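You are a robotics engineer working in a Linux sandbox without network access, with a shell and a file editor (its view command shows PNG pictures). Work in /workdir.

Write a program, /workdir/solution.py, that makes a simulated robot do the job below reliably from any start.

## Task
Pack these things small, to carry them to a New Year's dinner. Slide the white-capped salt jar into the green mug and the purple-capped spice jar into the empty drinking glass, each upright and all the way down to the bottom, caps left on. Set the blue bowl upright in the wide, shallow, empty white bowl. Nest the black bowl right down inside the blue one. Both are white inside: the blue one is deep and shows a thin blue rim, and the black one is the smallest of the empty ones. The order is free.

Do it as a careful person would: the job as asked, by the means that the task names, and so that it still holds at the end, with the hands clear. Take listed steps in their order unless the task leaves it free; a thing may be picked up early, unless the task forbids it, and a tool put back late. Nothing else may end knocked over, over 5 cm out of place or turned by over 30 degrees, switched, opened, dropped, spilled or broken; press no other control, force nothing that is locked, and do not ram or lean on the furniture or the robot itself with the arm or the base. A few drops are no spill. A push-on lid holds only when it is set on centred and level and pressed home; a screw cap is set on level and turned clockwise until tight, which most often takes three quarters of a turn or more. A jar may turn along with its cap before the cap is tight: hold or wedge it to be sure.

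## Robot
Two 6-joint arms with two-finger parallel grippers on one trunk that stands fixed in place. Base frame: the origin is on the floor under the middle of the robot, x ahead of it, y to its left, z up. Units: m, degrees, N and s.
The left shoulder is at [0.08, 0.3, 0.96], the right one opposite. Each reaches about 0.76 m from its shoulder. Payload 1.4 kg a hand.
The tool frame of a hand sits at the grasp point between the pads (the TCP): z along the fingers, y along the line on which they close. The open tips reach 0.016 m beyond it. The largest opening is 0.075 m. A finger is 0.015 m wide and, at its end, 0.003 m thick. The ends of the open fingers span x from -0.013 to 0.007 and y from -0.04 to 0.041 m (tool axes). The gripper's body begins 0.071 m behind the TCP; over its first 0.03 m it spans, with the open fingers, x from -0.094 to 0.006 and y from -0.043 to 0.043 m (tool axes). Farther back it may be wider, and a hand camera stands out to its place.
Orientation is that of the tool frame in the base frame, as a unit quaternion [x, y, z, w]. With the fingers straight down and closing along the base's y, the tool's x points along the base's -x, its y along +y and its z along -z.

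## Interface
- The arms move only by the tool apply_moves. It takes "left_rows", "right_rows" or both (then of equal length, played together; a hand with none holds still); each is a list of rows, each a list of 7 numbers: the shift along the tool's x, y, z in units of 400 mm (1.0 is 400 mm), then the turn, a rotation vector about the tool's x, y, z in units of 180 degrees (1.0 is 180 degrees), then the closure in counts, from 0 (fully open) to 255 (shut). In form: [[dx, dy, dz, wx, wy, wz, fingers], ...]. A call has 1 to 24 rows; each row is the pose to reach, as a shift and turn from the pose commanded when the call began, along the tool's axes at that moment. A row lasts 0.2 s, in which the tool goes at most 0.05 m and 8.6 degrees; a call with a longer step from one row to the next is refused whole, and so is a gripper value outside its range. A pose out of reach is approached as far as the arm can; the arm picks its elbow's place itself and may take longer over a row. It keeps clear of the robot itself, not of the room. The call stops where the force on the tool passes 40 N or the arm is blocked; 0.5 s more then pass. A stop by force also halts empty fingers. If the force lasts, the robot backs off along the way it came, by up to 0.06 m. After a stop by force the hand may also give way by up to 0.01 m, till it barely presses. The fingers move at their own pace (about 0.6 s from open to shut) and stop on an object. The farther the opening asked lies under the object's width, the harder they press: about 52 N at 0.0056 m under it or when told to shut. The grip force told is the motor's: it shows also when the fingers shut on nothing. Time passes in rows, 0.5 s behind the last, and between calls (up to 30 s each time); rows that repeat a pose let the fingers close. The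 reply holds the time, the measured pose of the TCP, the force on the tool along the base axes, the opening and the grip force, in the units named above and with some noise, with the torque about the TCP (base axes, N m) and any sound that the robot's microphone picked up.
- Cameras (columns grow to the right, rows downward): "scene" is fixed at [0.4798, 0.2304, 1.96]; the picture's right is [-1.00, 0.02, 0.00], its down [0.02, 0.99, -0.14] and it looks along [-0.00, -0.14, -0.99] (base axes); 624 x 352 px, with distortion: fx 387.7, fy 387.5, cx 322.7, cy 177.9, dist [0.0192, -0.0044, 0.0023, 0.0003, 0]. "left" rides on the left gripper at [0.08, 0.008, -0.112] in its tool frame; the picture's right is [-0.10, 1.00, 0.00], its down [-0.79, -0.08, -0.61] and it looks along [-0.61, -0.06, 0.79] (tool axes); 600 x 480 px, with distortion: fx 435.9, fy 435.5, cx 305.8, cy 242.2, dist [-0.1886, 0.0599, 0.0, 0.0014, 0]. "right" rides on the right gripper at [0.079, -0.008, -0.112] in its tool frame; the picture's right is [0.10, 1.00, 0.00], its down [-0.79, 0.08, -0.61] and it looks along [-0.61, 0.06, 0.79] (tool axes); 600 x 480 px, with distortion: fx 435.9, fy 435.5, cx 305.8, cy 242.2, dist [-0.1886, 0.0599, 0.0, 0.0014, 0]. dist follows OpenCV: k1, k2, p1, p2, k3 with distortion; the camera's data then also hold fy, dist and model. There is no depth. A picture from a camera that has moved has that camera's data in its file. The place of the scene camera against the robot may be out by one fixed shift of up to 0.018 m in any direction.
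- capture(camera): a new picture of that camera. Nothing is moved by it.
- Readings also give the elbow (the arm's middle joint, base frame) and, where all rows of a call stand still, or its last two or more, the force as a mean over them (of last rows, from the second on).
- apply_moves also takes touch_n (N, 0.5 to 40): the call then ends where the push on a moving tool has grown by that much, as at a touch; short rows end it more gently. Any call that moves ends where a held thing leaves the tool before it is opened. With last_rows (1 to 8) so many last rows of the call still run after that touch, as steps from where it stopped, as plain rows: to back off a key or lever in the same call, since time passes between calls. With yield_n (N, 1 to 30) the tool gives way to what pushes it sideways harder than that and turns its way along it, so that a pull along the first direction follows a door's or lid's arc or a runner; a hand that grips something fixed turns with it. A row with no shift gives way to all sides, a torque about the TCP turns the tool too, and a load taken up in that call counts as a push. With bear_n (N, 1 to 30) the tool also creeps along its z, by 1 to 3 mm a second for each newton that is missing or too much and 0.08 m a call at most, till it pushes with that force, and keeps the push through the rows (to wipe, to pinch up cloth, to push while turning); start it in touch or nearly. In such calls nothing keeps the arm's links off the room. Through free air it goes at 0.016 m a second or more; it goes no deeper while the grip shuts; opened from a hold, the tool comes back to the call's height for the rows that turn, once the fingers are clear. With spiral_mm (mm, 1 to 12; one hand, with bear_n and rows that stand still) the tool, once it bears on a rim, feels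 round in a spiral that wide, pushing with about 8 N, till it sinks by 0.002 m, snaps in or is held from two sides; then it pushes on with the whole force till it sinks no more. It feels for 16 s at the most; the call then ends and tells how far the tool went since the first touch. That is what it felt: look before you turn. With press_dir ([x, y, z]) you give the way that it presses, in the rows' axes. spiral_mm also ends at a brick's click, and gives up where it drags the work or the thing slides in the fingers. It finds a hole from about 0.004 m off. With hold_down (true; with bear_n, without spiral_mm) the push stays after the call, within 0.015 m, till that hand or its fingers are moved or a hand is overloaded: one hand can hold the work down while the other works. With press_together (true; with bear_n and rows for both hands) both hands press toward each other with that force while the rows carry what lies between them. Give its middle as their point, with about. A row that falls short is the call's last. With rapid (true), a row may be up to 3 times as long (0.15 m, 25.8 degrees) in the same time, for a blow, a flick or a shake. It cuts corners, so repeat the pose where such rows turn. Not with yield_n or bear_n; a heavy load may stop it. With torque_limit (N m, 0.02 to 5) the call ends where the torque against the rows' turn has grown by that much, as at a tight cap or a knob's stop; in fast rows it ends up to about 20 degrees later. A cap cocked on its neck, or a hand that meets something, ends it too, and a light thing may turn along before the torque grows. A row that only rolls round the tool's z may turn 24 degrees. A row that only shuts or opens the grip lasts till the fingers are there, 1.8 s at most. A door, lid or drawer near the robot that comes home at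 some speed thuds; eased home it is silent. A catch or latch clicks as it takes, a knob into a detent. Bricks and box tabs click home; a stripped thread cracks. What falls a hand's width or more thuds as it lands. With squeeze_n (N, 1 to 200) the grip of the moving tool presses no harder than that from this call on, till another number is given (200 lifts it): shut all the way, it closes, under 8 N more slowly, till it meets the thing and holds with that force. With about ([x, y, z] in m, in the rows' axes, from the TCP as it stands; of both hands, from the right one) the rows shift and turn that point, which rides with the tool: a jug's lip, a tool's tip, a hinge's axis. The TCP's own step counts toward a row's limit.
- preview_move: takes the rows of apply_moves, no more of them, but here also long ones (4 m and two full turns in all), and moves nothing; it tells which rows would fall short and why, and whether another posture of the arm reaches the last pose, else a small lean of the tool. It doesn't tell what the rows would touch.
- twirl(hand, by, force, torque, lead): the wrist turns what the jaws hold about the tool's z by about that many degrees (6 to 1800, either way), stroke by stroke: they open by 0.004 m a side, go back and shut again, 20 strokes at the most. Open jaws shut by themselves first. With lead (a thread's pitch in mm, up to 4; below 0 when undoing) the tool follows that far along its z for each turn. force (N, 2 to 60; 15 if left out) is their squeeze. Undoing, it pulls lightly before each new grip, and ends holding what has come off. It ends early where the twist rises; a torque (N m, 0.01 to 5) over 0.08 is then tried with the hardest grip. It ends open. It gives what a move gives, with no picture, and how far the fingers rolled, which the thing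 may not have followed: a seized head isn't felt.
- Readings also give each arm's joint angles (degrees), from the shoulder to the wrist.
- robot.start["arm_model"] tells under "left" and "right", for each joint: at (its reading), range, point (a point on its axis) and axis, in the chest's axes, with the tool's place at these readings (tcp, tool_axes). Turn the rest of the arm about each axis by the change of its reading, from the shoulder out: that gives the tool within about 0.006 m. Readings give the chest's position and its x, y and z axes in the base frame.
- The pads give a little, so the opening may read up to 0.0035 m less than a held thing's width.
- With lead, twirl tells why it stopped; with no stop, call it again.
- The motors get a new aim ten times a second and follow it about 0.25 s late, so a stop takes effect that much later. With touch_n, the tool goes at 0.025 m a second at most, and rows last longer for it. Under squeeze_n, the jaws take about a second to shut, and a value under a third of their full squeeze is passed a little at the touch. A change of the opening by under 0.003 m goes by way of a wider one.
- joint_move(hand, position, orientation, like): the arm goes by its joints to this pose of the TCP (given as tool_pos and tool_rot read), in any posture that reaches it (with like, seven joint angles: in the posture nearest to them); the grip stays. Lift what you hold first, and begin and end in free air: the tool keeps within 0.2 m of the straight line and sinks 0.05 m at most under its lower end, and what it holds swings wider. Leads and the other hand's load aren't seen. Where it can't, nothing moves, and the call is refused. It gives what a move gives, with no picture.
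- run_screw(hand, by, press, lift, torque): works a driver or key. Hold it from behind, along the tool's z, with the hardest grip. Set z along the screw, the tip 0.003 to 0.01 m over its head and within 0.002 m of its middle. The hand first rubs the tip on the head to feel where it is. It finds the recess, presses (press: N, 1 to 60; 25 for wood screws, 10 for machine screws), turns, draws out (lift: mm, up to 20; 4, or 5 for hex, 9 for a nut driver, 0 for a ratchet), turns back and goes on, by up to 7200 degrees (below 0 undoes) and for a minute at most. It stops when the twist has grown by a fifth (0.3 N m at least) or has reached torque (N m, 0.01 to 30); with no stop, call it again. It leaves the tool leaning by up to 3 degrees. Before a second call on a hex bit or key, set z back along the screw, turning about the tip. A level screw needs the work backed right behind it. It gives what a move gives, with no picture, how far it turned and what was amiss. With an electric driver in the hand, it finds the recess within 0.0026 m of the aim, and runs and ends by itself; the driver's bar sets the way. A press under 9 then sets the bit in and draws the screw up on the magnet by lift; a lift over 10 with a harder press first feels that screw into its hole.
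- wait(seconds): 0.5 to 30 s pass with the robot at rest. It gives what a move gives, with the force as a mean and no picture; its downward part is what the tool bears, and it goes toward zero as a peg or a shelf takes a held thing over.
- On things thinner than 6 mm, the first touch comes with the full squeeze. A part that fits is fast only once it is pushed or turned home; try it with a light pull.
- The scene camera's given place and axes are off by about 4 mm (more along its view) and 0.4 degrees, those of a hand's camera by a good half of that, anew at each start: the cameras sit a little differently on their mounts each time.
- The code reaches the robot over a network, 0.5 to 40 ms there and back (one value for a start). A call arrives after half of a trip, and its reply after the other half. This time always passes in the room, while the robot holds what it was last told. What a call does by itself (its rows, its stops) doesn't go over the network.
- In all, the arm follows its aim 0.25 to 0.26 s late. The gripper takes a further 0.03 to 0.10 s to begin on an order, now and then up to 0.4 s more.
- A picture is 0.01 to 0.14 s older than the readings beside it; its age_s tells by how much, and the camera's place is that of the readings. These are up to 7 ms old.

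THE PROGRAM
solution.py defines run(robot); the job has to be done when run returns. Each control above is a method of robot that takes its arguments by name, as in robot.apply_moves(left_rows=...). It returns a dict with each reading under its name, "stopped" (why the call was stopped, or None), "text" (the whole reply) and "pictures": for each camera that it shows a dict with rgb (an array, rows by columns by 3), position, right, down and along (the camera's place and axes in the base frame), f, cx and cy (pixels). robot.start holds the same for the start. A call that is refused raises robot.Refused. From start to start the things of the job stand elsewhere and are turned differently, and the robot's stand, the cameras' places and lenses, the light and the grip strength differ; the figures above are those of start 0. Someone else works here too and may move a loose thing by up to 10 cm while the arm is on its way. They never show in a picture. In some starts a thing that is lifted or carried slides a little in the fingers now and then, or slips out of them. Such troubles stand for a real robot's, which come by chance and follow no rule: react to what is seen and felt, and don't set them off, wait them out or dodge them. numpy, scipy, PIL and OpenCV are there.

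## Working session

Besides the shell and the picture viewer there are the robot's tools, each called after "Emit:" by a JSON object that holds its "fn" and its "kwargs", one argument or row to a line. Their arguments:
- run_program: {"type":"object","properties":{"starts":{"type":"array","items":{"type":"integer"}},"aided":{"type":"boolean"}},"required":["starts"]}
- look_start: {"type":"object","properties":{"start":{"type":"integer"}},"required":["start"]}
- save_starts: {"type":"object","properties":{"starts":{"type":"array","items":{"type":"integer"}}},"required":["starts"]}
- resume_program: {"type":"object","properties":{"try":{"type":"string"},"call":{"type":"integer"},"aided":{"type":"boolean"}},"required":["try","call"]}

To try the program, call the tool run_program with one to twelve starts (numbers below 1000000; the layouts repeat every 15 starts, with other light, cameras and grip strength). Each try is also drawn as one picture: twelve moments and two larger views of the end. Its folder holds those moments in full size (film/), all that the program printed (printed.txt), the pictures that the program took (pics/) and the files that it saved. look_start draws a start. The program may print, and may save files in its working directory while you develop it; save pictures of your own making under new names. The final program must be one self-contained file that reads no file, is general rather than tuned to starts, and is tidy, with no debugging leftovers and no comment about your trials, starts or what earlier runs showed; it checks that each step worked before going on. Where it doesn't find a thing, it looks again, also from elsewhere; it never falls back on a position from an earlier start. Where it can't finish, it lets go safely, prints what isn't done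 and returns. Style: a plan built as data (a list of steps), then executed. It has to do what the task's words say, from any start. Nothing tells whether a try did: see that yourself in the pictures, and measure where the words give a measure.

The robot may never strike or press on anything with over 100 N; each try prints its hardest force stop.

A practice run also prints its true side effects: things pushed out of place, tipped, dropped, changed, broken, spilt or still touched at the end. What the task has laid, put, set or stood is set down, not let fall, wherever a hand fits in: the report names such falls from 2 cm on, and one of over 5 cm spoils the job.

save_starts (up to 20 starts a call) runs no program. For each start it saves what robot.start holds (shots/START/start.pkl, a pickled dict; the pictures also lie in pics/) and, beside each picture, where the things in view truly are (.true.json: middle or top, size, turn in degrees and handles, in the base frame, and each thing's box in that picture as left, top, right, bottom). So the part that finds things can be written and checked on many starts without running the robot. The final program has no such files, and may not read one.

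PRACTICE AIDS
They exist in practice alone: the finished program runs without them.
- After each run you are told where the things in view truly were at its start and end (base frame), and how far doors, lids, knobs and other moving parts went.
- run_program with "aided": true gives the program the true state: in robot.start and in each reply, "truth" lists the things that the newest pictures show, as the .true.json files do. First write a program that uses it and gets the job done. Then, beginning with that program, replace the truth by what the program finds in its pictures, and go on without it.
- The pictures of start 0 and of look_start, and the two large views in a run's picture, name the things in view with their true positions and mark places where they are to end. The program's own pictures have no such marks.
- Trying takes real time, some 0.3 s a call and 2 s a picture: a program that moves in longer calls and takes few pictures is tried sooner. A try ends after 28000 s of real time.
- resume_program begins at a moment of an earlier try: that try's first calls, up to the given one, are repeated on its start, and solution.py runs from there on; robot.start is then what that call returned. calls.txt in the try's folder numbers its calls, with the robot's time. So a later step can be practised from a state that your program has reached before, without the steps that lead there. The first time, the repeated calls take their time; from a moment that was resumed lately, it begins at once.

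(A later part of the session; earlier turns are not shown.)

```bash
cd /workdir && cat src/p2_vision.py
```

```text
# ------------------------------------------------------------------ things

# A cue is a colour mix that is higher on one side of an edge, or along a thin line.
Cue = namedtuple("Cue", "mix line strong")
WHITE = Cue((0.15, 0.15, 0.7), False, 0.08)
DARK = Cue((-0.33, -0.33, -0.33), False, 0.12)
GREEN = Cue((-0.5, 1.0, -0.5), False, 0.06)
PURPLE = Cue((0.5, -1.0, 0.5), False, 0.05)
BLUE = Cue((-1.0, 0.0, 1.0), False, 0.08)
BRIGHT_LINE = Cue((0.5, 0.0, 0.5), True, 0.03)
DARK_LINE = Cue((-0.33, -0.33, -0.33), True, 0.03)

# A ring is a circle round a thing's axis. Its part is "rim" (all round, seen from above, with the
# cue inside), "far" (where it is the outline, likewise), "lip" (the near half, with the cue outside),
# "band" (on the near wall, with the cue above) or "hem" (likewise, with the cue below).
Ring = namedtuple("Ring", "cue radius height part")
# Flanks are the two side outlines of a cylinder.
Flanks = namedtuple("Flanks", "cue radius low high")
# The outline is a list of (radius, height). Floor is the height at which a thing rests inside, or
# None for a closed one. It is searched for by its mark, which has to reach score, and the brightness
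# inside the mark, against that around it, has to lie in the range shade. Its edges serve for fits.
Shape = namedtuple("Shape", "label outline floor mark score shade edges")

WHITE_RIM = Ring(WHITE, .115, .044, "rim")
BLUE_RIM = Ring(WHITE, .094, .085, "rim")
BLACK_RIM = Ring(WHITE, .073, .068, "rim")
GLASS_RIM = Ring(DARK_LINE, .0388, .091, "rim")
SALT_CAP = Ring(WHITE, .0264, .083, "far")
SPICE_CAP = Ring(PURPLE, .0188, .0885, "far")
PEPPER_CAP = Ring(DARK, .0188, .0885, "far")

SHAPES = {
    "white": Shape("white bowl", [(.055, 0), (.085, .036), (.115, .041), (.115, .045)], .009,
                   WHITE_RIM, .55, (.9, 2), [WHITE_RIM]),
    "blue": Shape("blue bowl", [(.034, 0), (.043, .01), (.074, .05), (.095, .085)], .018,
                  BLUE_RIM, .45, (.78, 2), [BLUE_RIM, Ring(BLUE, .0925, .0845, "lip")]),
    "black": Shape("black bowl", [(.034, 0), (.043, .01), (.063, .03), (.072, .05), (.075, .068)], .01,
                   BLACK_RIM, .43, (.85, 2), [BLACK_RIM, Ring(DARK, .073, .068, "lip")]),
    "mug": Shape("green mug", [(.0395, 0), (.0395, .095)], .007,
                 Ring(BRIGHT_LINE, .0375, .095, "rim"), .12, (.2, 1.5),
                 [Ring(WHITE, .0392, .095, "far"), Ring(GREEN, .0375, .0945, "lip"),
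                  Flanks(GREEN, .039, .012, .09), Ring(GREEN, .038, .002, "band")]),
    "glass": Shape("drinking glass", [(.036, 0), (.04, .092)], .012, GLASS_RIM, .28, (.5, 1.18), [GLASS_RIM]),
    "salt": Shape("salt jar", [(.027, 0), (.027, .083)], None, SALT_CAP, .65, (1.0, 3),
                  [SALT_CAP, Ring(WHITE, .0264, .0667, "band"),
                   Flanks(BLUE, .027, .024, .028), Ring(BLUE, .027, .0235, "band")]),
    "spice": Shape("spice jar", [(.02, 0), (.02, .089)], None, SPICE_CAP, .55, (.3, 1.0),
                   [SPICE_CAP, Flanks(PURPLE, .0194, .074, .087), Ring(PURPLE, .0195, .073, "band"),
                    Flanks(PURPLE, .02, .026, .052), Ring(PURPLE, .02, .024, "band")]),
    "pepper": Shape("pepper jar", [(.02, 0), (.02, .089)], None, PEPPER_CAP, .6, (0, .45), [PEPPER_CAP]),
    "handle": Shape("mug handle", [(.016, .02), (.016, .086)], None, None, None, None, []),
}

# Further edges that show when a jar lies on its side.
LYING_EDGES = {
    "salt": [Ring(WHITE, .0264, .083, "hem"), Flanks(WHITE, .0264, .069, .081), Ring(WHITE, .027, .053, "hem"),
             Flanks(BLUE, .027, .03, .05), Flanks(DARK, .026, .003, .018), Ring(DARK, .025, .002, "band")],
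    "spice": [Ring(PURPLE, .0194, .089, "hem"), Ring(PURPLE, .02, .053, "hem"), Flanks(DARK, .019, .003, .018),
              Ring(DARK, .018, .002, "band")],
}

# Points on an edge, the edge's direction there, and the way to the side with the cue.
Samples = namedtuple("Samples", "cue points along inward")


class Thing:
    """A thing whose pose is at the middle of its foot, with z along its axis."""

    def __init__(self, name, pose):
        self.name, self.shape, self.pose = name, SHAPES[name], pose
        self.radius, self.height = self.shape.outline[-1]
        self.is_jar = self.shape.floor is None
        # How much higher than planned it is taken, since a bowl's wall is thicker farther down.
        self.grip_rise = 0.0
        # Whether a jar has to draw this container nearer on its way in.
        self.is_too_far = False

    @classmethod
    def standing(cls, name, foot):
        return cls(name, Pose(np.array(foot, float), np.eye(3)))

    @classmethod
    def lying(cls, name, spot, heading):
        """A jar on its side, with its middle over the spot and its cap toward the heading."""
        radius, height = SHAPES[name].outline[-1]
        return cls(name, Pose(spot + radius * UP - height / 2 * level(heading), turn_onto(UP, level(heading))))

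    @property
    def foot(self):
        return self.pose.p

    @property
    def axis(self):
        return self.pose.R[:, 2]

    @property
    def top(self):
        return self.foot + self.height * self.axis

    @property
    def middle(self):
        return (self.foot + self.top) / 2

    @property
    def tilt(self):
        return np.arccos(np.clip(self.axis[2], -1, 1))

    @property
    def has_fallen(self):
        return self.tilt > np.radians(5)

    @property
    def lies(self):
        return self.is_jar and self.tilt > np.pi / 4

    def section(self, points):
        """The points as (radius, height) about the thing's axis, and the wall's radius at each."""
        local = (points - self.foot) @ self.pose.R
        radii, heights = np.array(self.shape.outline).T
        wall = np.interp(local[..., 2], heights, radii, left=0, right=0)
        return np.stack([np.hypot(local[..., 0], local[..., 1]), local[..., 2]], -1), wall

    def distance(self, points, hollow=False):
        """How far points lie outside the thing, whose hollow counts as solid; or else from its wall."""
        spot, wall = self.section(points)
        outline = np.array(self.shape.outline)
        corners = np.vstack([[-1, outline[0, 1]], outline, [-1, outline[-1, 1]]])[:-1 if hollow else None]
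        gap = np.inf
        for a, b in zip(corners, corners[1:]):
            share = np.clip((spot - a) @ (b - a) / dot(b - a, b - a), 0, 1)
            gap = np.minimum(gap, np.linalg.norm(spot - a - share[..., None] * (b - a), axis=-1))
        return gap if hollow else np.where(spot[..., 0] < wall, -gap, gap)

    def has_room_for(self, name):
        return not self.is_jar and self.radius > SHAPES[name].outline[-1][0] + 0.005

    def holds(self, other):
        """Whether the other thing's lowest point lies in this one's hollow."""
        skin = other.pose.to_base(other.skin())
        lowest = (skin[np.argmin(skin[:, 2])] + other.middle) / 2 if other.tilt > 0.3 else other.foot + 0.002 * UP
        return self.has_room_for(other.name) and self.distance(lowest) < 0

    def is_pierced_by(self, jar):
        """Whether a lying jar would reach through this thing's wall."""
        core = np.linspace(jar.foot, jar.top, 9)[1:-1]
        return jar.lies and self.distance(core, hollow=not self.is_jar).min() < jar.radius / 2

    def hides(self, points, eye):
        """Which of the points the thing hides from the eye."""
        steps = np.minimum(np.arange(0.002, 0.2, 0.006), np.linalg.norm(eye - points, axis=-1).min())
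        spot, wall = self.section(points[:, None] + steps[:, None] * unit(eye - points)[:, None])
        inside = spot[..., 0] < wall
        return inside.any(1) & (self.is_jar | (~inside & (wall > 0)).any(1))

    def skin(self):
        """Points on the outside, in the thing's own axes."""
        around = level(np.arange(16) * np.pi / 8)
        return np.vstack([radius * around + height * UP for radius, height in self.shape.outline])

    def samples(self, view):
        """The thing's edges as the view would show them."""
        eye = (view.pose.p - self.foot) @ self.pose.R
        per_metre = view.focal[0] / np.linalg.norm(eye - self.height * UP) / 2.5
        for edge in self.shape.edges + (LYING_EDGES[self.name] if self.lies else []):
            make = ring_samples if isinstance(edge, Ring) else flank_samples
            points, along, inward = make(edge, eye, per_metre)
            points = self.pose.to_base(points)
            seen = np.ones(len(points), bool)
            for other in view.solids:
                if other.name != self.name and seen.any():
                    seen &= ~other.hides(points, view.pose.p)
            yield Samples(edge.cue, points[seen], along[seen] @ self.pose.R.T, inward[seen] @ self.pose.R.T)


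def ring_samples(ring, eye, per_metre):
    count = int(np.clip(2 * np.pi * ring.radius * per_metre, 48, 150))
    outward = level(np.arange(count) * 2 * np.pi / count)
    points = ring.radius * outward + ring.height * UP
    to_eye = unit(eye - points)
    facing, above = dot(outward, to_eye), to_eye[:, 2]
    seen, inward = {
        "rim": (above > 0.04, -outward),
        "far": ((facing < 0.05) & (above > 0.05), -outward),
        "lip": (facing > 0.1, outward - UP),
        "band": (facing > 0.55, 0 * outward + UP),
        "hem": (facing > 0.55, 0 * outward - UP),
    }[ring.part]
    return points[seen], np.cross(UP, outward)[seen], inward[seen]


def flank_samples(flanks, eye, per_metre):
    away = np.hypot(*eye[:2])
    sideways = away / np.linalg.norm(eye - flanks.high * UP)
    count = int(np.clip((flanks.high - flanks.low) * per_metre * sideways, 3, 40)) if sideways > 0.55 else 0
    aside = np.arccos(min(flanks.radius / away, 1.0))
    outward = np.repeat(level(heading_of(eye) + np.array([aside, -aside])), count, 0)
    heights = np.tile(np.linspace(flanks.low, flanks.high, count), 2)
    return flanks.radius * outward + heights[:, None] * UP, UP + 0 * outward, -outward


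# ------------------------------------------------------------------ vision

def sample(image, pixels):
    """Interpolates a one-channel image at any array of pixel places."""
    places = pixels.reshape(-1, 2).astype(np.float32)
    padded = np.zeros((len(places) // 1024 + 1, 1024, 2), np.float32)
    padded.reshape(-1, 2)[:len(places)] = places
    values = cv2.remap(image, padded, None, cv2.INTER_LINEAR, borderMode=cv2.BORDER_REPLICATE)
    return values.ravel()[:len(places)].reshape(pixels.shape[:-1])


class View:
    """A picture with its camera's pose, which a fit may move away from guess.

    The picture's free part is what the robot doesn't cover; solids may hide edges in it.
    """

    def __init__(self, picture):
        self.rgb = np.asarray(picture["rgb"])
        self.focal = np.array([picture["f"], picture.get("fy", picture["f"])])
        self.centre = np.array([picture["cx"], picture["cy"]])
        self.dist = np.array(picture.get("dist", np.zeros(5)))
        self.pose = self.guess = Pose(np.array(picture["position"], float),
                                      axes_of(picture["right"], picture["down"], picture["along"]))
        self.free = np.zeros(self.rgb.shape[:2], np.float32)
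        self.free[3:-3, 3:-3] = 1
        self.solids = []

    def project(self, points):
        local = (points - self.pose.p) @ self.pose.R
        depth = np.maximum(local[..., 2], 1e-3)
        x, y = np.clip(local[..., 0] / depth, -6, 6), np.clip(local[..., 1] / depth, -6, 6)
        r2 = np.minimum(x * x + y * y, 1.5)
        k1, k2, p1, p2, k3 = self.dist
        gain = 1 + r2 * (k1 + r2 * (k2 + r2 * k3))
        bent = np.stack([x * gain + 2 * p1 * x * y + p2 * (r2 + 2 * x * x),
                         y * gain + p1 * (r2 + 2 * y * y) + 2 * p2 * x * y], -1)
        return bent * self.focal + self.centre

    def hide(self, points, margin):
        """Leaves out the part of the picture that a convex solid covers, and margin pixels more."""
        if ((points - self.pose.p) @ self.pose.R[:, 2]).min() > 0:
            hull = cv2.convexHull(self.project(points).round().astype(np.int32))
            cv2.fillConvexPoly(self.free, hull, 0)
            cv2.polylines(self.free, [hull], True, 0, 2 * margin)

    def shows(self, pixels):
        return sample(self.free, pixels) > 0.99

    @cached_property
    def usual_colour(self):
        return np.percentile(self.rgb[self.free > 0][::7], 70, axis=0) + 1

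    @lru_cache(maxsize=12)
    def channel(self, cue, blur):
        """The cue's colour mix, blurred, with the picture's usual colour taken for white."""
        mixed = cv2.transform(np.float32(self.rgb), np.array([cue.mix]) / self.usual_colour)
        return cv2.GaussianBlur(mixed, (0, 0), blur)

    def values(self, cue, points):
        """The cue's channel at these points, and nan where the picture doesn't show them."""
        pixels = self.project(points)
        return np.where(self.shows(pixels), sample(self.channel(cue, 0.8), pixels), np.nan)

    def edge_pixels(self, edge):
        """Where an edge's samples lie in the picture, and its normals toward the cue."""
        pixels = self.project(edge.points)
        along = unit(self.project(edge.points + 1e-4 * edge.along) - pixels)
        normals = along[:, ::-1] * [1, -1]
        inward = self.project(edge.points + 1e-4 * edge.inward) - pixels
        return pixels, normals * np.sign(dot(normals, inward))[:, None]

    def response(self, cue, pixels, normals, blur):
        """How strongly the cue shows across given normals, and what speaks against it."""
        image = self.channel(cue, blur)
        across = normals * (2.0 if cue.line else 1.3) * blur
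        along = across[..., ::-1] * [1, -1]
        inside, outside = sample(image, pixels + across), sample(image, pixels - across)
        against = np.abs(sample(image, pixels + along) - sample(image, pixels - along)) / cue.strong
        if cue.line:
            return (sample(image, pixels) - np.maximum(inside, outside)) / cue.strong, against / 2
        return (inside - outside) / cue.strong, against

    def edge_offsets(self, cue, pixels, normals, reach):
        """For each pixel, how far along its normal the best edge lies, and whether there is one."""
        steps = np.arange(-reach - 0.5, reach + 0.6, 0.5)
        places = pixels[:, None] + steps[:, None] * normals[:, None]
        strength, against = self.response(cue, places, normals[:, None], 0.9)
        before, middle, after = strength[:, :-2], strength[:, 1:-1], strength[:, 2:]
        peak = (middle >= before) & (middle > after) & (middle > 0.3) & (middle > 1.5 * against[:, 1:-1])
        peak &= self.shows(places[:, 1:-1])
        merit = peak * np.sqrt(np.clip(middle, 0, 4)) * np.exp(-1.2 * (steps[1:-1] / reach)**2)
        best = np.arange(len(pixels)), merit.argmax(1)
        bend = np.minimum(before[best] - 2 * middle[best] + after[best], -1e-6)
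        nudge = np.clip(0.25 * (before[best] - after[best]) / bend, -0.5, 0.5)
        return steps[1:-1][best[1]] + nudge, merit[best] > 0

    def match(self, cue, pixels, normals, blur):
< truncated lines 301-319 >
... & (np.abs(offsets) < 1.3)).sum()
        return Support(total, shown, found)


class Support(namedtuple("Support", "total shown found")):
    @property
    def confirms(self):
        return self.found >= max(12, 0.5 * self.shown)

    @property
    def worth(self):
        return self.found / (self.shown + 25)

    def beats(self, other):
        """Whether this is a thing's place rather than the other."""
        return self.found / max(self.total, 24) > max(0.5, other.found / max(other.shown, 1) + 0.2)

    @property
    def denies(self):
        return self.shown >= 16 and self.found < 0.22 * self.shown


def spread(*slack):
    """The covariance of parts that are each uncertain by so much."""
    return np.diag(np.square(slack))


STILL = spread(*[1e-5] * 6)
ON_COUNTER = spread(.02, .02, .0005, .002, .002, .001)


def fit(views, view_spread, things, thing_spreads, reaches):
    """Moves views and things till the things' edges lie on those of the pictures.

    The spreads are the covariances of their twists: one for all views, and one for each thing.
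    reaches gives the search width in pixels for each round.
    """
    starts = [thing.pose for thing in things]
    stiffness = np.linalg.inv(block_diag(view_spread, *thing_spreads))
    state = np.concatenate([view.guess.twist_to(view.pose) for view in views] + [np.zeros(6)] * len(things))
    for reach in reaches:
        slopes, offsets = edge_equations(views, things, reach)
        step = np.zeros(len(state))
        for _ in range(5):
            weights = 1 / (1 + ((offsets - slopes @ step) / (0.3 * reach))**2)**2
            step = np.linalg.solve(slopes.T @ (weights[:, None] * slopes) + stiffness,
                                   slopes.T @ (weights * offsets) - stiffness @ state)
        state += step
        twists = state.reshape(-1, 6)
        for view, twist in zip(views, twists):
            view.pose = view.guess.twisted(twist)
        for thing, start, twist in zip(things, starts, twists[len(views):]):
            thing.pose = start.twisted(twist)


def edge_equations(views, things, reach):
    """One linear equation in the twists of views and things for each edge sample that is found."""
    count = len(views) + len(things)
    all_slopes, all_offsets = [np.zeros((0, 6 * count))], [np.zeros(0)]
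    for v, view in enumerate(views):
        for t, thing in enumerate(things, len(views)):
            for edge in thing.samples(view):
                pixels, normals = view.edge_pixels(edge)
                offsets, found = view.edge_offsets(edge.cue, pixels, normals, reach)
                found &= view.shows(pixels)
                points, pixels, normals = edge.points[found], pixels[found], normals[found]
                nudged = view.project(points[:, None] + 1e-5 * np.eye(3))
                pull = dot(nudged - pixels[:, None], normals[:, None]) / 1e-5
                slopes = np.zeros((len(points), count, 6))
                slopes[:, v] = -np.hstack([pull, np.cross(points - view.pose.p, pull)])
                slopes[:, t] = np.hstack([pull, np.cross(points - thing.pose.p, pull)])
                all_slopes.append(slopes.reshape(len(points), 6 * count))
                all_offsets.append(offsets[found])
    return np.vstack(all_slopes), np.concatenate(all_offsets)


def aim_roughly(view, things):
    """Turns a view whose axes may be several degrees out onto the things that it shows."""
    steps = np.arange(-75, 76, 3)
    shifts = np.stack(np.meshgrid(steps, steps), -1).reshape(-1, 2)
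    options = []
    for roll in np.radians(np.arange(-6, 6.1, 2)):
        view.pose = Pose(view.guess.p, view.guess.R @ turn([0, 0, roll]))
        match = np.zeros(len(shifts))
        for edge in (edge for thing in things for edge in thing.samples(view)):
            pixels, normals = view.edge_pixels(edge)
            match += view.match(edge.cue, pixels[::2] + shifts[:, None], normals[::2], 2.2)
        right, down = shifts[match.argmax()] / view.focal
        options.append((match.max(), view.pose.R @ turn([down, -right, 0])))
    view.pose = Pose(view.guess.p, max(options, key=lambda option: option[0])[1])


def search(score, anchor, pose, slack, margin=0.03):
    """The best pose, with its score, among those that differ from pose by a twist of the anchor.

    The twist is in the anchor's axes and about as large as slack. score takes a row of poses and a
    length by which to blur the pictures, and gives up to 1 for each pose. A new pose has to beat
    the given one by margin.
    """
    chance = np.random.default_rng(0)
    relative = anchor.inverse().times(pose)
    middle, cloud = np.zeros(6), np.eye(6)
    for blur in (0.003, 0.003, 0.002, 0.0015, 0.001, 0.0007, 0.0005):
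        draws = chance.multivariate_normal(middle, cloud, 1500)
        twists = draws * slack
        poses = anchor.times(Pose(twists[:, :3], turn(twists[:, 3:]))).times(relative)
        order = np.argsort(0.004 * dot(draws, draws) - score(poses, blur))
        middle, cloud = draws[order[:8]].mean(0), 1.5 * np.cov(draws[order[:30]].T)
    before, after = score(row_of([pose, poses.at(order[0])]), 0.001)
    return (poses.at(order[0]), after) if after > before + margin else (pose, before)


def edge_score(views, thing):
    """A score for poses of the thing: how well its edges match the views."""
    edges = [(view, edge.cue, (edge.points - thing.foot) @ thing.pose.R, *view.edge_pixels(edge))
             for view in views for edge in thing.samples(view)]

    def score(poses, blur):
        total, count = np.zeros(len(poses.p)), 1
        for view, cue, points, pixels, normals in edges:
            shown = view.shows(pixels)
            count += shown.sum()
            total += view.match(cue, view.project(poses.to_base(points[shown])), normals[shown],
                                view.blur_for(thing, blur))
        return total / count

    return score


def refine(views, thing):
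    """Fits a thing, whose pose is only roughly known, to views that stay as they are."""
    slack = np.array([.005, .005, .004, .03, .03, .12] if thing.is_jar else [.006, .006, .007, .12, .12, .12])
    for view in views:
        view.guess = view.pose
    fit(views[:1], STILL, [thing], [spread(*slack * [2, 2, .2, .5, .5, 1])], (4, 3, 2))
    thing.pose = search(edge_score(views, thing), Pose(thing.middle, np.eye(3)), thing.pose, slack)[0]
    fit(views, block_diag(*[STILL] * len(views)), [thing], [spread(*slack)], (5, 3, 2))


def evidence(views, thing):
    """How much a scene view and a hand's view speak for a thing's pose."""
    above, close = (view.support(thing) for view in views)
    if close.denies or above.found + close.found < 40:
        return 0.0
    usual = 0.38 if thing.lies else 0.45
    return sum(weight * (support.found - usual * support.shown) for weight, support in ((2, above), (1, close)))


class Imprint:
    """The pattern on the near side of a jar's label, by which it is recognised in later views."""

    def __init__(self, view, jar):
        eye = (view.pose.p - jar.foot) @ jar.pose.R
        around = jar.radius * level(heading_of(eye) + np.arcsin(np.linspace(-0.8, 0.8, 25)))
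        points = (around + np.arange(0.025, 0.052, 0.0015)[:, None, None] * UP).reshape(-1, 3)
        self.view, self.jar, self.cue = view, copy(jar), jar.shape.edges[-1].cue
        self.points = points[view.shows(view.project(jar.pose.to_base(points)))]

    def pattern(self, view, poses, blur):
        pixels = view.project(poses.to_base(self.points))
        return sample(view.channel(self.cue, self.view.blur_for(self.jar, blur)), pixels), view.shows(pixels)

    def likeness(self, view, poses, blur):
        """The correlation with the pattern that the view shows, for each pose of the jar."""
        patterns, shown = self.pattern(view, poses, blur)
        pair = [patterns, self.pattern(self.view, self.jar.pose, blur)[0]]
        count = shown.sum(-1, keepdims=True) + 1
        pair = [unit((one - dot(one, shown)[..., None] / count) * shown) for one in pair]
        return dot(*pair)


# The part of the counter that is searched, as a grid.
CELL = 0.002
AREA = np.stack(np.meshgrid(np.arange(0.3, 0.92, CELL), np.arange(-0.7, 0.7, CELL), [COUNTER],
                            indexing="ij"), -1)[:, :, 0]


def ring_places(view, name):
    """The feet on the counter at which a thing's top ring is seen, and how clearly."""
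    shape = SHAPES[name]
    ring = shape.mark
    pixels = view.project(AREA + ring.height * UP)
    image, shown = sample(view.channel(ring.cue, 0.8), pixels), view.shows(pixels)
    width = max(1.5 * (view.pose.p[2] - COUNTER) / view.focal[0] / CELL, 1.5)

    def moved(layer, shift):
        matrix = np.float32([[1, 0, -shift[1]], [0, 1, -shift[0]]])
        return cv2.warpAffine(layer, matrix, layer.shape[::-1], borderMode=cv2.BORDER_REPLICATE)

    score = np.zeros(image.shape, np.float32)
    directions = level(np.arange(32) * np.pi / 16)
    for outward in directions:
        inside, outside = moved(image, -width * outward), moved(image, width * outward)
        along = width * np.cross(UP, outward)
        against = np.abs(moved(image, along) - moved(image, -along))
        if ring.cue.line:
            strength = np.maximum(image - np.maximum(inside, outside) - against / 4, 0) * shown
        else:
            strength = np.maximum(inside - outside - against, 0) * shown
        vote = strength / (strength + ring.cue.strong / 2) / len(directions)
        score += moved(vote, ring.radius / CELL * outward)
    peaks = (score == cv2.dilate(score, np.ones((11, 11)))) & (score > shape.score)
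    return AREA[peaks], score[peaks]


def attitudes(thing):
    """The ways in which a fallen thing may rest, with its middle over the origin."""
    for tilt in np.radians([0, 70, 90] if thing.is_jar else [0, 15, 28, 40, 52, 62]):
        count = max(int(28 * np.sin(tilt)), 1)
        for R in turn(tilt * level(np.arange(count) * 2 * np.pi / count)):
            lowest = (thing.skin() @ R[2]).min()
            yield Pose((COUNTER - lowest) * UP - flat(R[:, 2]) * thing.height / 2, R)


def fallen_things(view, name, near):
    """The likeliest poses, as things, in which a view from above shows a fallen thing near a point."""
    steps = np.arange(-0.18, 0.181, 0.004)
    shifts = np.stack(np.meshgrid(steps, steps, [0.0]), -1).reshape(-1, 3)
    bare = copy(view)
    bare.solids = []
    options = []
    for pose in attitudes(Thing.standing(name, near)):
        guess = Thing(name, pose.shifted(flat(near)))
        moves = (view.project(guess.top + shifts) - view.project(guess.top))[:, None]
        edges = list(guess.samples(bare))[:None if guess.is_jar else 1]
        match = 0
        for edge in edges:
            pixels, normals = view.edge_pixels(edge)
            match += view.match(edge.cue, pixels + moves, normals, 1.2)
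        match = match / (sum(len(edge.points) for edge in edges) + 1) - 2 * dot(shifts, shifts)
        options.append((match.max(), Thing(name, guess.pose.shifted(shifts[match.argmax()]))))
    chosen = []
    for _, guess in sorted(options, key=lambda option: -option[0]):
        if all(np.linalg.norm(guess.top - other.top) + np.linalg.norm(guess.foot - other.foot) > 0.04
               for other in chosen):
            chosen.append(guess)
    return chosen[:5]


def disc(thing, inner, outer, height):
    """Points between two radii about the thing's axis."""
    radii = np.linspace(inner, outer, 7)[:, None, None]
    return thing.pose.to_base((radii * level(np.arange(24) * np.pi / 12)).reshape(-1, 3) + height * UP)


def looks_right(view, thing):
    """Whether the thing's inside is as bright as it should be, unlike a filled one's, and a mug is green."""
    inside = -view.values(DARK, disc(thing, 0, 0.7 * thing.radius, 0.85 * thing.height))
    around = -view.values(DARK, disc(thing, 1.3 * thing.radius, 1.3 * thing.radius + 0.03, thing.height / 2))
    if np.isnan(inside).all() or np.isnan(around).all():
        return False
    if thing.name == "mug":
        green = [view.values(GREEN, disc(thing, thing.radius, 0.072, height)) for height in (0.03, 0.075)]
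        if np.sum(np.nan_to_num(green) > GREEN.strong) < 8:
            return False
    low, high = thing.shape.shade
    return low < np.nanmedian(inside) / np.nanpercentile(around, 60) < high


def sightings(view, name, others, near=None):
    """The likeliest places, as things, at which a thing stands free on the counter; those near a point count more."""
    feet, scores = ring_places(view, name)
    if near is not None:
        scores -= 0.1 * np.maximum(np.linalg.norm(flat(feet - near), axis=-1) / SHAPES[name].mark.radius - 6, 0)
    options = []
    for index in np.argsort(-scores):
        thing = Thing.standing(name, feet[index])
        outline = thing.pose.to_base(thing.skin())
        clear = all(other.distance(outline).min() > -0.012 and not other.holds(thing) for other in others)
        if clear and len(options) < 3 and looks_right(view, thing):
            fit([view], STILL, [thing], [ON_COUNTER], (4, 3, 2))
            options.append((scores[index] + view.support(thing).worth, thing))
    return [thing for _, thing in sorted(options, key=lambda option: -option[0])]


def handle_of(view, mug):
    """The mug's handle, as an upright cylinder where most green stands out from the mug."""
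    headings = np.radians(np.arange(0, 360, 6))
    spots = [Thing.standing("handle", mug.foot + 0.06 * level(heading)) for heading in headings]
    arch = [(0.05, 0.082), (0.06, 0.08), (0.068, 0.072), (0.073, 0.055), (0.066, 0.035)]
    points = np.array([mug.foot + out * level(headings) + up * UP for out, up in arch])
    beside = ~mug.hides(points.reshape(-1, 3), view.pose.p).reshape(points.shape[:2])
    behind = points + 0.02 * unit(points - view.pose.p)
    beside &= ~mug.hides(behind.reshape(-1, 3), 2 * mug.top - view.pose.p).reshape(points.shape[:2])
    green = np.nan_to_num(view.values(GREEN, points))
    return spots[np.argmax(np.where(beside, green, 0.3 * green).sum(0))]


def counter_edge(view, things):
    """How far ahead the counter begins: the nearest line across before which the colour changes."""
    feet = np.array([thing.foot for thing in things])
    ahead = np.arange(feet[:, 0].min() - 0.03, 0.2, -CELL)
    across = np.arange(feet[:, 1].min() - 0.1, feet[:, 1].max() + 0.05, 0.004)
    points = np.stack(np.meshgrid(ahead, across, [COUNTER], indexing="ij"), -1)[:, :, 0]
    colours = np.stack([view.values(cue, points) / cue.strong for cue in (DARK, BLUE)], -1)
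    for thing in things:
        colours[thing.hides(points.reshape(-1, 3), view.pose.p).reshape(points.shape[:2])] = np.nan
    change = np.nan_to_num(np.linalg.norm(colours[4:] - colours[:-4], axis=-1))
    strength = np.percentile(change, 60, axis=1)
    first = np.argmax(strength > min(0.5 * strength.max(), 0.6))
    return ahead[2 + first + np.argmax(strength[first:first + 4])]
```

```bash
cd /workdir && cat src/p3_hand.py
```

```text
# ------------------------------------------------------------------- hands

def along_lines(corners, spacing):
    """Evenly spaced rows between one corner and the next; the first three columns are places."""
    corners = np.array(corners, float)
    return np.vstack([np.linspace(a, b, int(np.linalg.norm(b[:3] - a[:3]) / spacing) + 2)
                      for a, b in zip(corners, corners[1:])])


# A finger's edges from tip to root, as (x, distance behind the pad's face, z) in tool axes.
FINGER_FRONT = [(.007, 0, .016), (.007, 0, -.06)]
FINGER_OUTSIDE = [(.007, .0024, .016), (.007, .007, -.011), (.007, .0237, -.052)]
FINGER_BACK = [(-.005, 0, .016), (-.05, .003, -.029), (-.08, .003, -.06)]

# The rest of a hand, as lines of balls (x, y, z, radius) in tool axes.
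HAND_LINES = [
    [(.085, -.006, -.118, .015), (.085, .006, -.118, .015)],
    [(.07, 0, -.115, .008), (.01, 0, -.115, .008)],
    [(.004, -.045, -.073, .002), (.004, .045, -.073, .002), (-.092, .045, -.073, .002),
     (-.092, -.045, -.073, .002), (.004, -.045, -.073, .002), (.004, -.05, -.1, .002),
     (.004, .05, -.1, .002), (-.092, .05, -.1, .002), (-.092, -.05, -.1, .002)],
    [(-.043, 0, -.12, .036), (-.043, 0, -.24, .04)],
]
LINK_RADIUS = 0.042
# How far friction lets each joint trail its command, to either side.
PLAY = np.radians([0.2, 0.5, 0.35, 0.35, 0.3, 0.2])
# How far each joint gives way under a kilogram at a lever of a metre.
GIVE = np.array([0.0, 0.14, 0.17, 1.2, 1.2, 1.2])
CUBE = np.array([(x, y, z) for x in (-1, 1) for y in (-1, 1) for z in (-1, 1)])

# How far the fingers reach down a cap or a bowl's wall, the range of openings that a good grip has,
# an opening that frees the thing, one with which to take it out of a container, and its mass in kg.
Grasp = namedtuple("Grasp", "depth widths release narrow mass")
GRASPS = {
    "blue": Grasp(.037, (.0025, .02), .04, .05, .42),
    "black": Grasp(.018, (.0015, .008), .013, .026, .29),
    "salt": Grasp(.013, (.046, .058), .06, .07, .13),
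    "spice": Grasp(.015, (.032, .044), .046, .06, .07),
}


def finger_edge(corners, opening, side):
    return np.array(corners) * [1, side, 1] + [0, side * opening / 2, 0]


def finger_points(opening, side, spacing):
    return np.vstack([along_lines(finger_edge(corners, opening, side), spacing)
                      for corners in (FINGER_FRONT, FINGER_OUTSIDE, FINGER_BACK)])


def both_fingers(opening, spacing):
    return np.vstack([finger_points(opening, side, spacing) for side in (1, -1)])


class Fingers:
    """The outline of a hand's own open fingers, in tool axes."""

    pose = Pose(np.zeros(3), np.eye(3))

    def samples(self, view):
        for side in (1, -1):
            for corners, inward in ((FINGER_OUTSIDE, -side), (FINGER_BACK[:2], side)):
                line = finger_edge(corners, FULL_OPENING, side)
                for a, b in zip(line, line[1:]):
                    points = a + np.linspace(0.15, 0.85, 20)[:, None] * (b - a)
                    yield Samples(DARK, points, unit(b - a) + 0 * points, [0, inward, 0] + 0 * points)


def eased(count):
    """Shares of a way, one for each row, that begin and end gently."""
    steps = np.minimum(np.minimum(np.arange(count) + 1, count - np.arange(count)), 3)
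    return np.cumsum(steps) / steps.sum()


class Hand:
    """One arm with its gripper and camera.

    Its poses are real ones. They differ from the readings by errors: six joint offsets, a shift
    of the arm's base, and a shift and a turn of the hand. The joints are soft: they trail their
    command by lead, through friction, and by sag, through load.
    """

    def __init__(self, robot, side):
        self.robot, self.side = robot, side
        self.outward = 1 if side == "left" else -1
        self.chain = Chain(robot.start["arm_model"][side], np.array(robot.start["chest position"]))
        self.errors = np.zeros(15)
        self.note(robot.start)
        self.mount = self.reading.inverse().times(View(robot.start["pictures"][side]).pose)
        self.lead = self.sag = self.empty_sag = np.zeros(6)
        self.closure = 0
        # The held thing, its pose in tool axes, and the look of a jar when it was taken.
        self.held = self.grip = self.imprint = None
        # The poses by which the hand gets out of a narrow place.
        self.way_out = []

    def note(self, reply):
        self.reading = Pose(np.array(reply[self.side + "_tool_pos"]),
                            Rotation.from_quat(reply[self.side + "_tool_rot"]).as_matrix())
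        self.opening = reply[self.side + "_grip_width"]

    def pose_at(self, angles):
        """The real pose at which the joints read these angles."""
        pose = self.chain.place(angles + self.errors[:6])[0]
        return pose.shifted(self.errors[6:9]).times(Pose(self.errors[9:12], turn(self.errors[12:])))

    def real(self, reading):
        return self.pose_at(self.chain.joints(reading)[0])

    def on_chain(self, pose):
        """A real pose without the errors of base and hand."""
        return pose.shifted(-self.errors[6:9]).times(Pose(self.errors[9:12], turn(self.errors[12:])).inverse())

    def angles(self, pose, bend=0.0):
        """What the joints read at a real pose."""
        return self.chain.joints(self.on_chain(pose), bend)[0] - self.errors[:6]

    def path_by_joints(self, goal):
        start, end = self.angles(self.pose), self.angles(goal)
        return self.pose_at(np.linspace(start, end, int(np.abs(end - start).max() / 0.03) + 21))

    def spare(self, poses):
        """What is left of the arm's reach at these poses."""
        return self.chain.spare(self.on_chain(poses), self.errors[:6])

    def strain(self, poses, thing, hold):
        """How far from the hand its command must be, at the worst of some poses, to bear a thing by this hold."""
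        angles = self.angles(poses)
        _, points, axes = self.chain.place(angles + self.errors[:6])
        middles = poses.times(hold.inverse()).to_base(thing.height / 2 * UP[None])
        sag = GIVE * GRASPS[thing.name].mass * np.cross(axes, middles - points)[..., 2]
        return np.linalg.norm(self.chain.place(angles + sag)[0].p - poses.p, axis=-1).max()

    def reaches(self, path):
        """Whether the arm can follow a close row of poses without a jump of its joints."""
        steps = np.diff(self.angles(path), axis=0)
        return np.abs(steps).max() < 0.6 and self.spare(path).min() > min(0, self.spare(self.pose) - 0.001)

    @property
    def pose(self):
        return self.real(self.reading)

    @property
    def dangles(self):
        """Whether a held bowl has swung down, so that the pads no longer lie along its wall."""
        return bool(self.held) and not self.held.is_jar and abs(self.grip.R[1, 2]) > 0.92

    def error_slopes(self, reading):
        """How the camera's pose at this reading changes with each of the errors."""
        pose, points, axes = self.chain.place(self.chain.joints(reading)[0] + self.errors[:6])
        camera = pose.times(self.mount).p
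        return np.hstack([swing(camera, points, axes), slide(np.eye(3)),
                          slide(pose.R.T), swing(camera, pose.p, pose.R.T)])

    def bearing(self, point):
        return heading_of(point - self.chain.base)

    def drawn_back(self):
        """A pose a little above the present one and nearer to the shoulder."""
        return self.pose.shifted(0.035 * UP - 0.015 * level(self.bearing(self.pose.p)))

    def balls(self, poses):
        """Centres and radii of balls that stand for hand and forearm, without the fingers."""
        hand = np.vstack([along_lines(line, 0.03) for line in HAND_LINES])
        joints = self.chain.place(self.chain.joints(poses)[0])[1]
        forearm = [joints[..., 3, :] + share * (joints[..., 2, :] - joints[..., 3, :]) for share in (0, 0.25)]
        return (np.concatenate([poses.to_base(hand[:, :3]), np.stack(forearm, -2)], -2),
                np.r_[hand[:, 3], [LINK_RADIUS] * len(forearm)])

    def cover(self, view, own=False):
        """Leaves out of a view what this arm covers; own tells that it is the hand's own view."""
        pose = self.pose
        for side in (1, -1):
            view.hide(pose.to_base(finger_points(self.opening, side, 0.01)), 6 if own else 2)
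        if own:
            view.free[int(0.76 * len(view.free)):] = 0
            return
        lines = [along_lines(line, 1.0) for line in HAND_LINES]
        parts = [(pose.to_base(line[:, :3]), line[:, 3].max() + 0.004) for line in lines]
        _, joints, axes = self.chain.place(self.chain.joints(pose)[0])
        parts += [(joints[index:index + 2], LINK_RADIUS) for index in range(4)]
        parts.append((joints[4:5] + 0.055 * axes[4], 0.035))
        for centres, radius in parts:
            view.hide((centres[:, None] + radius * CUBE).reshape(-1, 3), 2)

    def play(self, rows, **options):
        """Sends rows of (shift, turn) in the tool's axes.

        A stop puts the command where the arm is, and a loaded arm then sinks below that.
        """
        rows = [[*(row[:3] / 0.4), *(row[3:] / np.pi), self.closure] for row in rows]
        try:
            reply = self.robot.apply_moves(**{self.side + "_rows": rows}, **options)
        except self.robot.Refused as refusal:
            raise Trouble(f"the {self.side} arm's move was refused: {refusal}") from refusal
        before = self.chain.joints(self.reading)[0]
        self.note(reply)
        stop, thing = reply["stopped"], self.held
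        if thing:
            thing.pose = self.pose.times(self.grip)
            if self.opening < GRASPS[thing.name].widths[0] or "left the tool" in str(stop):
                stop = f"the {thing.shape.label} has slipped out"
                thing.pose, self.held = Pose(flat(thing.foot) + COUNTER * UP, np.eye(3)), None
        if stop:
            sunk = (before - self.chain.joints(self.reading)[0]) * bool(self.held)
            self.lead, self.sag = np.zeros(6), np.clip(sunk, np.minimum(self.sag, 0), np.maximum(self.sag, 0))
            self.way_out = self.way_out or [self.drawn_back()]
            raise Trouble(f"{self.side} arm: {stop}")

    def commands(self, path, sag):
        """The poses to command for a path, along which the joints' sag changes to this one."""
        angles = self.angles(row_of([self.pose, path.at(slice(1, None))]))
        leads = [self.lead]
        for step in np.diff(angles, axis=0):
            leads.append(np.clip(leads[-1] + 4 * step, -PLAY, PLAY))
        return self.chain.place(angles + leads + np.linspace(self.sag, sag, len(angles)))[0]

    def follow(self, path, speed, unloading=False):
        """Goes along a close row of poses, which begins where the hand is, at about this speed.

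        When unloading, the arm ceases on the way to bear its load. A bowl is carried in short legs,
        to feel soon when it pries the fingers apart.
        """
        if not self.reaches(path):
            raise Trouble(f"the {self.side} arm doesn't reach")
        sag = self.empty_sag if unloading else self.sag
        aims = self.commands(path, sag)
        twists = aims.at(slice(-1)).twist_to(aims.at(slice(1, None)))
        rows = np.maximum(np.linalg.norm(twists[:, :3], axis=1) / 0.2 / speed,
                          np.linalg.norm(twists[:, 3:], axis=1) / np.radians(min(7.5, 1 + 35 * speed)))
        marks = np.r_[0, np.cumsum(rows + 1e-6)]
        feeling = self.held and not self.held.is_jar and not unloading
        calls = int(marks[-1] / (0.05 / 0.2 / speed if feeling else 21)) + 1
        start, widest = aims.at(0), self.opening + 0.002 if feeling else np.inf
        for part in range(calls):
            length = marks[-1] / calls
            places = np.interp(length * (part + eased(int(length) + 3)), marks, np.arange(len(marks)))
            index = np.minimum(places.astype(int), len(twists) - 1)
            poses = aims.at(index).twisted((places - index)[:, None] * twists[index])
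            shifts = start.twist_to(poses)
            self.play(np.hstack([shifts[:, :3] @ start.R, shifts[:, 3:] @ start.R]))
            start = poses.at(-1)
            trail = self.chain.joints(start)[0] - self.chain.joints(self.reading)[0]
            self.lead = np.clip(trail - sag, -PLAY, PLAY)
            self.sag = trail - self.lead
            if self.opening > widest:
                raise Trouble(f"the {self.held.shape.label} has pried the fingers apart")

    def through(self, *poses, speed=0.06, unloading=False):
        self.follow(straight([self.pose, *poses]), speed, unloading)

    def settle(self, goal, within=0.0025):
        """Goes to a goal in free air, and corrects for the soft joints."""
        for _ in range(3):
            if not self.pose.near(goal, within):
                self.through(goal)

    def set_down(self, goal):
        """Lowers what the hand holds onto a support, and takes the strain out of the arm."""
        self.through(goal.shifted(-0.005 * UP), speed=0.025, unloading=True)
        self.through(self.pose, speed=0.025, unloading=True)

    def back_out(self):
        """Leaves a narrow place by the way it came."""
        poses, self.way_out = self.way_out, []
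        if poses:
            self.through(*poses, speed=0.05)
            self.settle(poses[-1], 0.006)

    def set_opening(self, opening, **options):
        self.closure = float(np.clip(255 * (1 - opening / FULL_OPENING), 0, 255))
        self.play(np.zeros((2, 6)), **options)
```

```bash
cd /workdir && cat dev/harness.py && cat dev/hooks.py && sed -n 295,325p src/p2_vision.py && ls runs/*/cases.pkl | wc -l && ls runs | tail -30
```

```text
# ======================= dev harness (not part of the final program) =======================
import pickle as _pk, time as _tm, traceback as _tb, sys as _sys
_dbgf = open('debug.txt', 'w')
np.set_printoptions(linewidth=220, suppress=True, precision=2)
def dbg(*a): print(*a, file=_dbgf, flush=True)
class _Tap:
    def __init__(s, robot):
        s.r = robot; s.start = robot.start; s.Refused = robot.Refused; s.log = []; s.truth = {}; s.states = []
        s.see(robot.start)
    def see(s, d):
        for t in d.get('truth') or []: s.truth[t['name']] = t
    def __getattr__(s, name):
        f = getattr(s.r, name)
        def call(**kw):
            d = f(**kw); s.log.append((name, kw, {**d, 'pictures': {k: {**p, 'rgb': None} for k, p in (d.get('pictures') or {}).items()}})); s.see(d)
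            if name == 'apply_moves':
                a = 'left' if 'left_rows' in kw else 'right'; r = kw[a + '_rows']
                dbg(f"  #{len(s.log)} {a[0]} n{len(r)} t{d['clock']:.0f} d{np.array(r[-1][:3])*400} p{np.array(d[a+'_tool_pos'])*1e3} F{d[a+'_contact_force']} w{d[a+'_grip_width']*1e3:.1f} g{d[a+'_gripper_force']}",
                    {k: v for k, v in kw.items() if 'rows' not in k and k != 'press_dir'} or '', d['stopped'] or '', d.get('heard') or '')
            elif name != 'capture': dbg(f'  #{len(s.log)}', name, kw)
            return d
        return call
exec(open('/workdir/dev/hooks.py').read())
_run = run
def run(robot):
    global TAP
    TAP = _Tap(robot); t = _tm.process_time()
    try: _run(TAP)
    except Exception: dbg(_tb.format_exc()); print('CRASH', _tb.format_exc()[-400:])
    finally:
        dbg('cpu', _tm.process_time() - t)
        if type(robot).__name__ not in ('Fake', 'Replay'): _pk.dump({'start': robot.start, 'log': TAP.log}, open('log.pkl', 'wb')); _pk.dump(TAP.states, open('cases.pkl', 'wb'))
def _true():
    T=TAP.truth; o={}
    for n,k in(('noodle bowl','blue'),('pasta bowl','white'),('cereal bowl','black'),('tumbler','glass'),('coarse salt jar','salt'),('garlic powder jar','spice'),('mug','mug')):
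        if n in T:
            c=np.array(T[n]['centre'],float)
            if k=='mug': c-=0.018*level(np.radians(T[n]['yaw']))
            o[k]=(c,T[n]['tilt'])
    return o
_MID=dict(blue=.0425,white=.0225,black=.034,glass=.046,salt=.04,spice=.043,mug=.0475)
def report(room,tag,names=None):
    T=_true()
    dbg(tag,' '.join(f"{k}{((t.foot+_MID[k]*t.axis-T[k][0])*1e3).round(1)}" + (f"tilt{np.degrees(t.tilt):.1f}/{T[k][1]}" if T[k][1] or t.tilt>0.01 else '') for k,t in room.things.items() if k in T and (not names or k in names)))
def wrap(owner,name,after=None,before=None):
    f=owner[name] if isinstance(owner,dict) else getattr(owner,name)
    def g(*a,**k):
        if before: before(*a,**k)
        r=f(*a,**k)
        if after: after(r,*a,**k)
        return r
    if isinstance(owner,dict): owner[name]=g
    else: setattr(owner,name,g)
def _cal(r,room,shots):
    report(room,'calibrated')
    for h in room.hands: dbg(h.side,'joints',np.degrees(h.errors[:6]),'base',h.errors[6:9]*1e3,'tip',h.errors[9:12]*1e3,np.degrees(h.errors[12:]),'mount',h.mount.p*1e3)
    for v,h,rd in shots:
        tw=(h.real(rd).times(h.mount) if h else room.scene_pose).twist_to(v.pose)
        dbg(' ',h.side[0] if h else 's',tw[:3]*1e3,np.degrees(tw[3:]),' '.join(f'{k[:3]}{s.found}/{s.shown}' for k,t in room.things.items() for s in [v.support(t)] if s.shown))
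wrap(Room,'calibrate',_cal)
wrap(Room,'find_things',lambda r,room:(report(room,'found'),dbg('missing',room.unseen,'edge',room.edge)))
def _before_look(room,hand=None,*a):
    room._p0=hand.pose if hand else None; room._g0=hand.grip if hand and hand.held else None
def _sup(room): return ' || '.join(' '.join(f'{k[:3]}{s.found}/{s.shown}' for k,t in room.things.items() for s in [v.support(t)] if s.shown>9) for v in room.views)
def _draw(room,tag=''):
    for h,v in enumerate(room.views):
        im=v.rgb.copy(); im[v.free==0]=im[v.free==0]*0.7+[50,0,0]; sc=1 if h else 2
        im=cv2.resize(im.clip(0,255).astype(np.uint8),None,fx=sc,fy=sc,interpolation=cv2.INTER_CUBIC)
        for t in room.things.values():
            for e in t.samples(v):
                px,n=v.edge_pixels(e); of,f=v.edge_offsets(e.cue,px,n,3); f&=np.abs(of)<1.3
                for p,ok in zip(px[v.shows(px)],f[v.shows(px)]): cv2.circle(im,tuple(((p+.5)*sc-.5).round().astype(int).tolist()),1,(0,255,0) if ok else (255,0,0),-1)
        if not h:
            c=((v.project(np.mean([t.foot for t in room.things.values()],0))+.5)*sc).astype(int); im=cv2.getRectSubPix(im,(600,480),tuple(map(float,c)))
        cv2.imwrite(f"look{len(TAP.log):03d}{'h' if h else 's'}{tag}.jpg",im[...,::-1],[1,80])
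_CUR=[]
def _look(r,room,hand=None,*a):
    o=''
    if hand:
        tw=room._p0.twist_to(hand.pose); o+=f' hand {(tw[:3]*1e3).round(1)}'
        if room._g0: tw=room._g0.twist_to(hand.grip); o+=f' grip {(tw[:3]*1e3).round(1)} {np.degrees(tw[3:]).round(1)} {getattr(room,"_sc","")}'
    report(room,f'LOOK {r or ""} {"UNSEEN "+str(room.unseen) if room.unseen else ""}{o}',_CUR+list(r)); dbg('      ',_sup(room)); _draw(room)
    TAP.states.append(dict(call=len(TAP.log),side=hand and hand.side,scene=tuple(room.scene_pose),edge=room.edge,things={k:tuple(t.pose) for k,t in room.things.items()},truth=_true(),raw=dict(TAP.truth),unseen=set(room.unseen),handle=room.handle and tuple(room.handle.pose),
        hands={h.side:dict(errors=h.errors.copy(),mount=tuple(h.mount),reading=tuple(h.reading),opening=h.opening,held=h.held and h.held.name,grip=h.grip and tuple(h.grip)) for h in room.hands}))
wrap(Room,'look',_look,_before_look)
def _grip(r,room,hand):
    sc=partial(hand.imprint.likeness,room.views[-1]) if hand.held.is_jar else edge_score(room.views,hand.held); room._sc=f'score {sc(row_of([hand.held.pose]),0.001)[0]:.2f}'
wrap(Room,'find_grip',_grip)
def _miss(h,goal): tw=h.pose.twist_to(goal); return f'{(tw[:3]*1e3).round(1)} {np.degrees(tw[3:]).round(1)} sag {np.degrees(h.sag).round(1)}'
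wrap(Hand,'settle',lambda r,h,goal,*a:dbg('    settled',_miss(h,goal)))
wrap(Hand,'through',lambda r,h,*p,**k:dbg('       miss',_miss(h,p[-1])))
wrap(Hand,'set_down',lambda r,h,goal:dbg('    SET DOWN',_miss(h,goal),'foot',(h.held.foot*1e3).round(1),'tilt',np.degrees(h.held.tilt).round(1),'true',_true().get(h.held.name)))
wrap(globals(),'next_move',lambda m,room,t,c:(_CUR.__setitem__(slice(None),[t.name,c.name]),dbg('MOVE',t.name,m.hand and (m.hand.side,'merit',round(m.merit*1e3),'pitch',round(float(np.degrees(np.arctan2(m.hold.R[0,2],-m.hold.R[2,2])))),m.container and m.container.name,m.rest.foot,m.rest.axis))))
for _n in('pick','place','let_go','put_aside','give_up','pull','seek','roll_down','tip_back'): wrap(globals(),_n,before=lambda *a,_n=_n,**k:dbg('==',_n,a[1] if _n=='seek' else ''))
_print=print
def print(*a,**k):
    _print(*a,**k)
    if 'file' not in k: _print('== TROUBLE',*a,file=_dbgf,flush=True)
def _again(r,room,name,views,near):
    t=room.things.get(name); report(room,'EXAMINED',[name]); keep=room.views; room.views=views; _draw(room,'f'); room.views=keep
    dbg('   foot',name,'UNSEEN' if name in room.unseen else '',t and ((t.foot*1e3).round(1),'tilt',round(float(np.degrees(t.tilt)),1),'in',getattr(room.container_of(t),'name',None),[f'{s.found}/{s.shown}' for v in views for s in [v.support(t)]]))
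wrap(Room,'find_again',_again)
def _route(p,room,hand,goal,gap):
    if hand.held: T=p.times(hand.grip); dbg('    route foot z',((T.p[::max(len(T.p)//8,1),2]-COUNTER)*1e3).round(),'tilt',np.degrees(np.arccos(T.R[::max(len(T.p)//8,1),2,2].clip(-1,1))).round())
wrap(globals(),'route',_route)
# ---- practice only: lets a carried thing go on purpose, to exercise the recovery
DROPS=globals().get('DROPS',{})
_follow=Hand.follow
def _follow_drop(hand,path,speed,unloading=False):
    want=DROPS.get(hand.held.name) if hand.held and speed==CARRYING_SPEED else None
    if want is not None:
        high=np.flatnonzero(path.times(hand.grip).p[:,2]-COUNTER>want[0]); high=high[high>3]
        if len(high):
            k=high[min(int(want[1]*len(high)),len(high)-1)]; del DROPS[hand.held.name]
            _follow(hand,path.at(slice(k+1)),speed); v=unit(path.p[k]-path.p[k-2])*0.02@hand.pose.R
            dbg('== DROP',hand.held.name,'at',(hand.held.foot*1e3).round()); hand.closure=255*(1-(hand.opening+0.012)/FULL_OPENING)
            hand.play([np.r_[v*i,0,0,0] for i in(.4,1.2,1.8)]); hand.set_opening(0.0); hand.set_opening(0.0)
            raise Trouble('test drop')
    _follow(hand,path,speed,unloading)
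Hand.follow=_follow_drop
        best = np.arange(len(pixels)), merit.argmax(1)
        bend = np.minimum(before[best] - 2 * middle[best] + after[best], -1e-6)
        nudge = np.clip(0.25 * (before[best] - after[best]) / bend, -0.5, 0.5)
        return steps[1:-1][best[1]] + nudge, merit[best] > 0

    def match(self, cue, pixels, normals, blur):
        """For each row of edge pixels, how well it matches the blurred picture."""
        strength, against = self.response(cue, pixels, normals, blur)
        strength = np.maximum(strength - against, 0) * self.shows(pixels)
        return (strength / (strength + 1)).sum(-1)

    def blur_for(self, thing, length):
        """A length at the thing, in whole pixels."""
        return max(round(length * self.focal[0] / np.linalg.norm(thing.top - self.pose.p)), 1)

    def support(self, thing):
        """How many edge samples the thing has, how many the picture should show, and how many it does."""
        total = shown = found = 0
        for edge in thing.samples(self):
            pixels, normals = self.edge_pixels(edge)
            offsets, sharp = self.edge_offsets(edge.cue, pixels, normals, 3)
            free = self.shows(pixels)
            total += len(free)
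            shown += free.sum()
            found += (free & sharp & (np.abs(offsets) < 1.3)).sum()
        return Support(total, shown, found)


class Support(namedtuple("Support", "total shown found")):
    @property
    def confirms(self):
96
038_start198
038_start199
038_start200
038_start201
038_start202
038_start203
038_start204
038_start205
039_start198
039_start200
039_start201
040_start198
041_start198
042_start200
043_start15
043_start18
043_start19
043_start21
043_start22
044_start206
044_start207
044_start208
044_start209
044_start210
044_start211
044_start212
044_start213
045_start206
045_start208
045_start210
```

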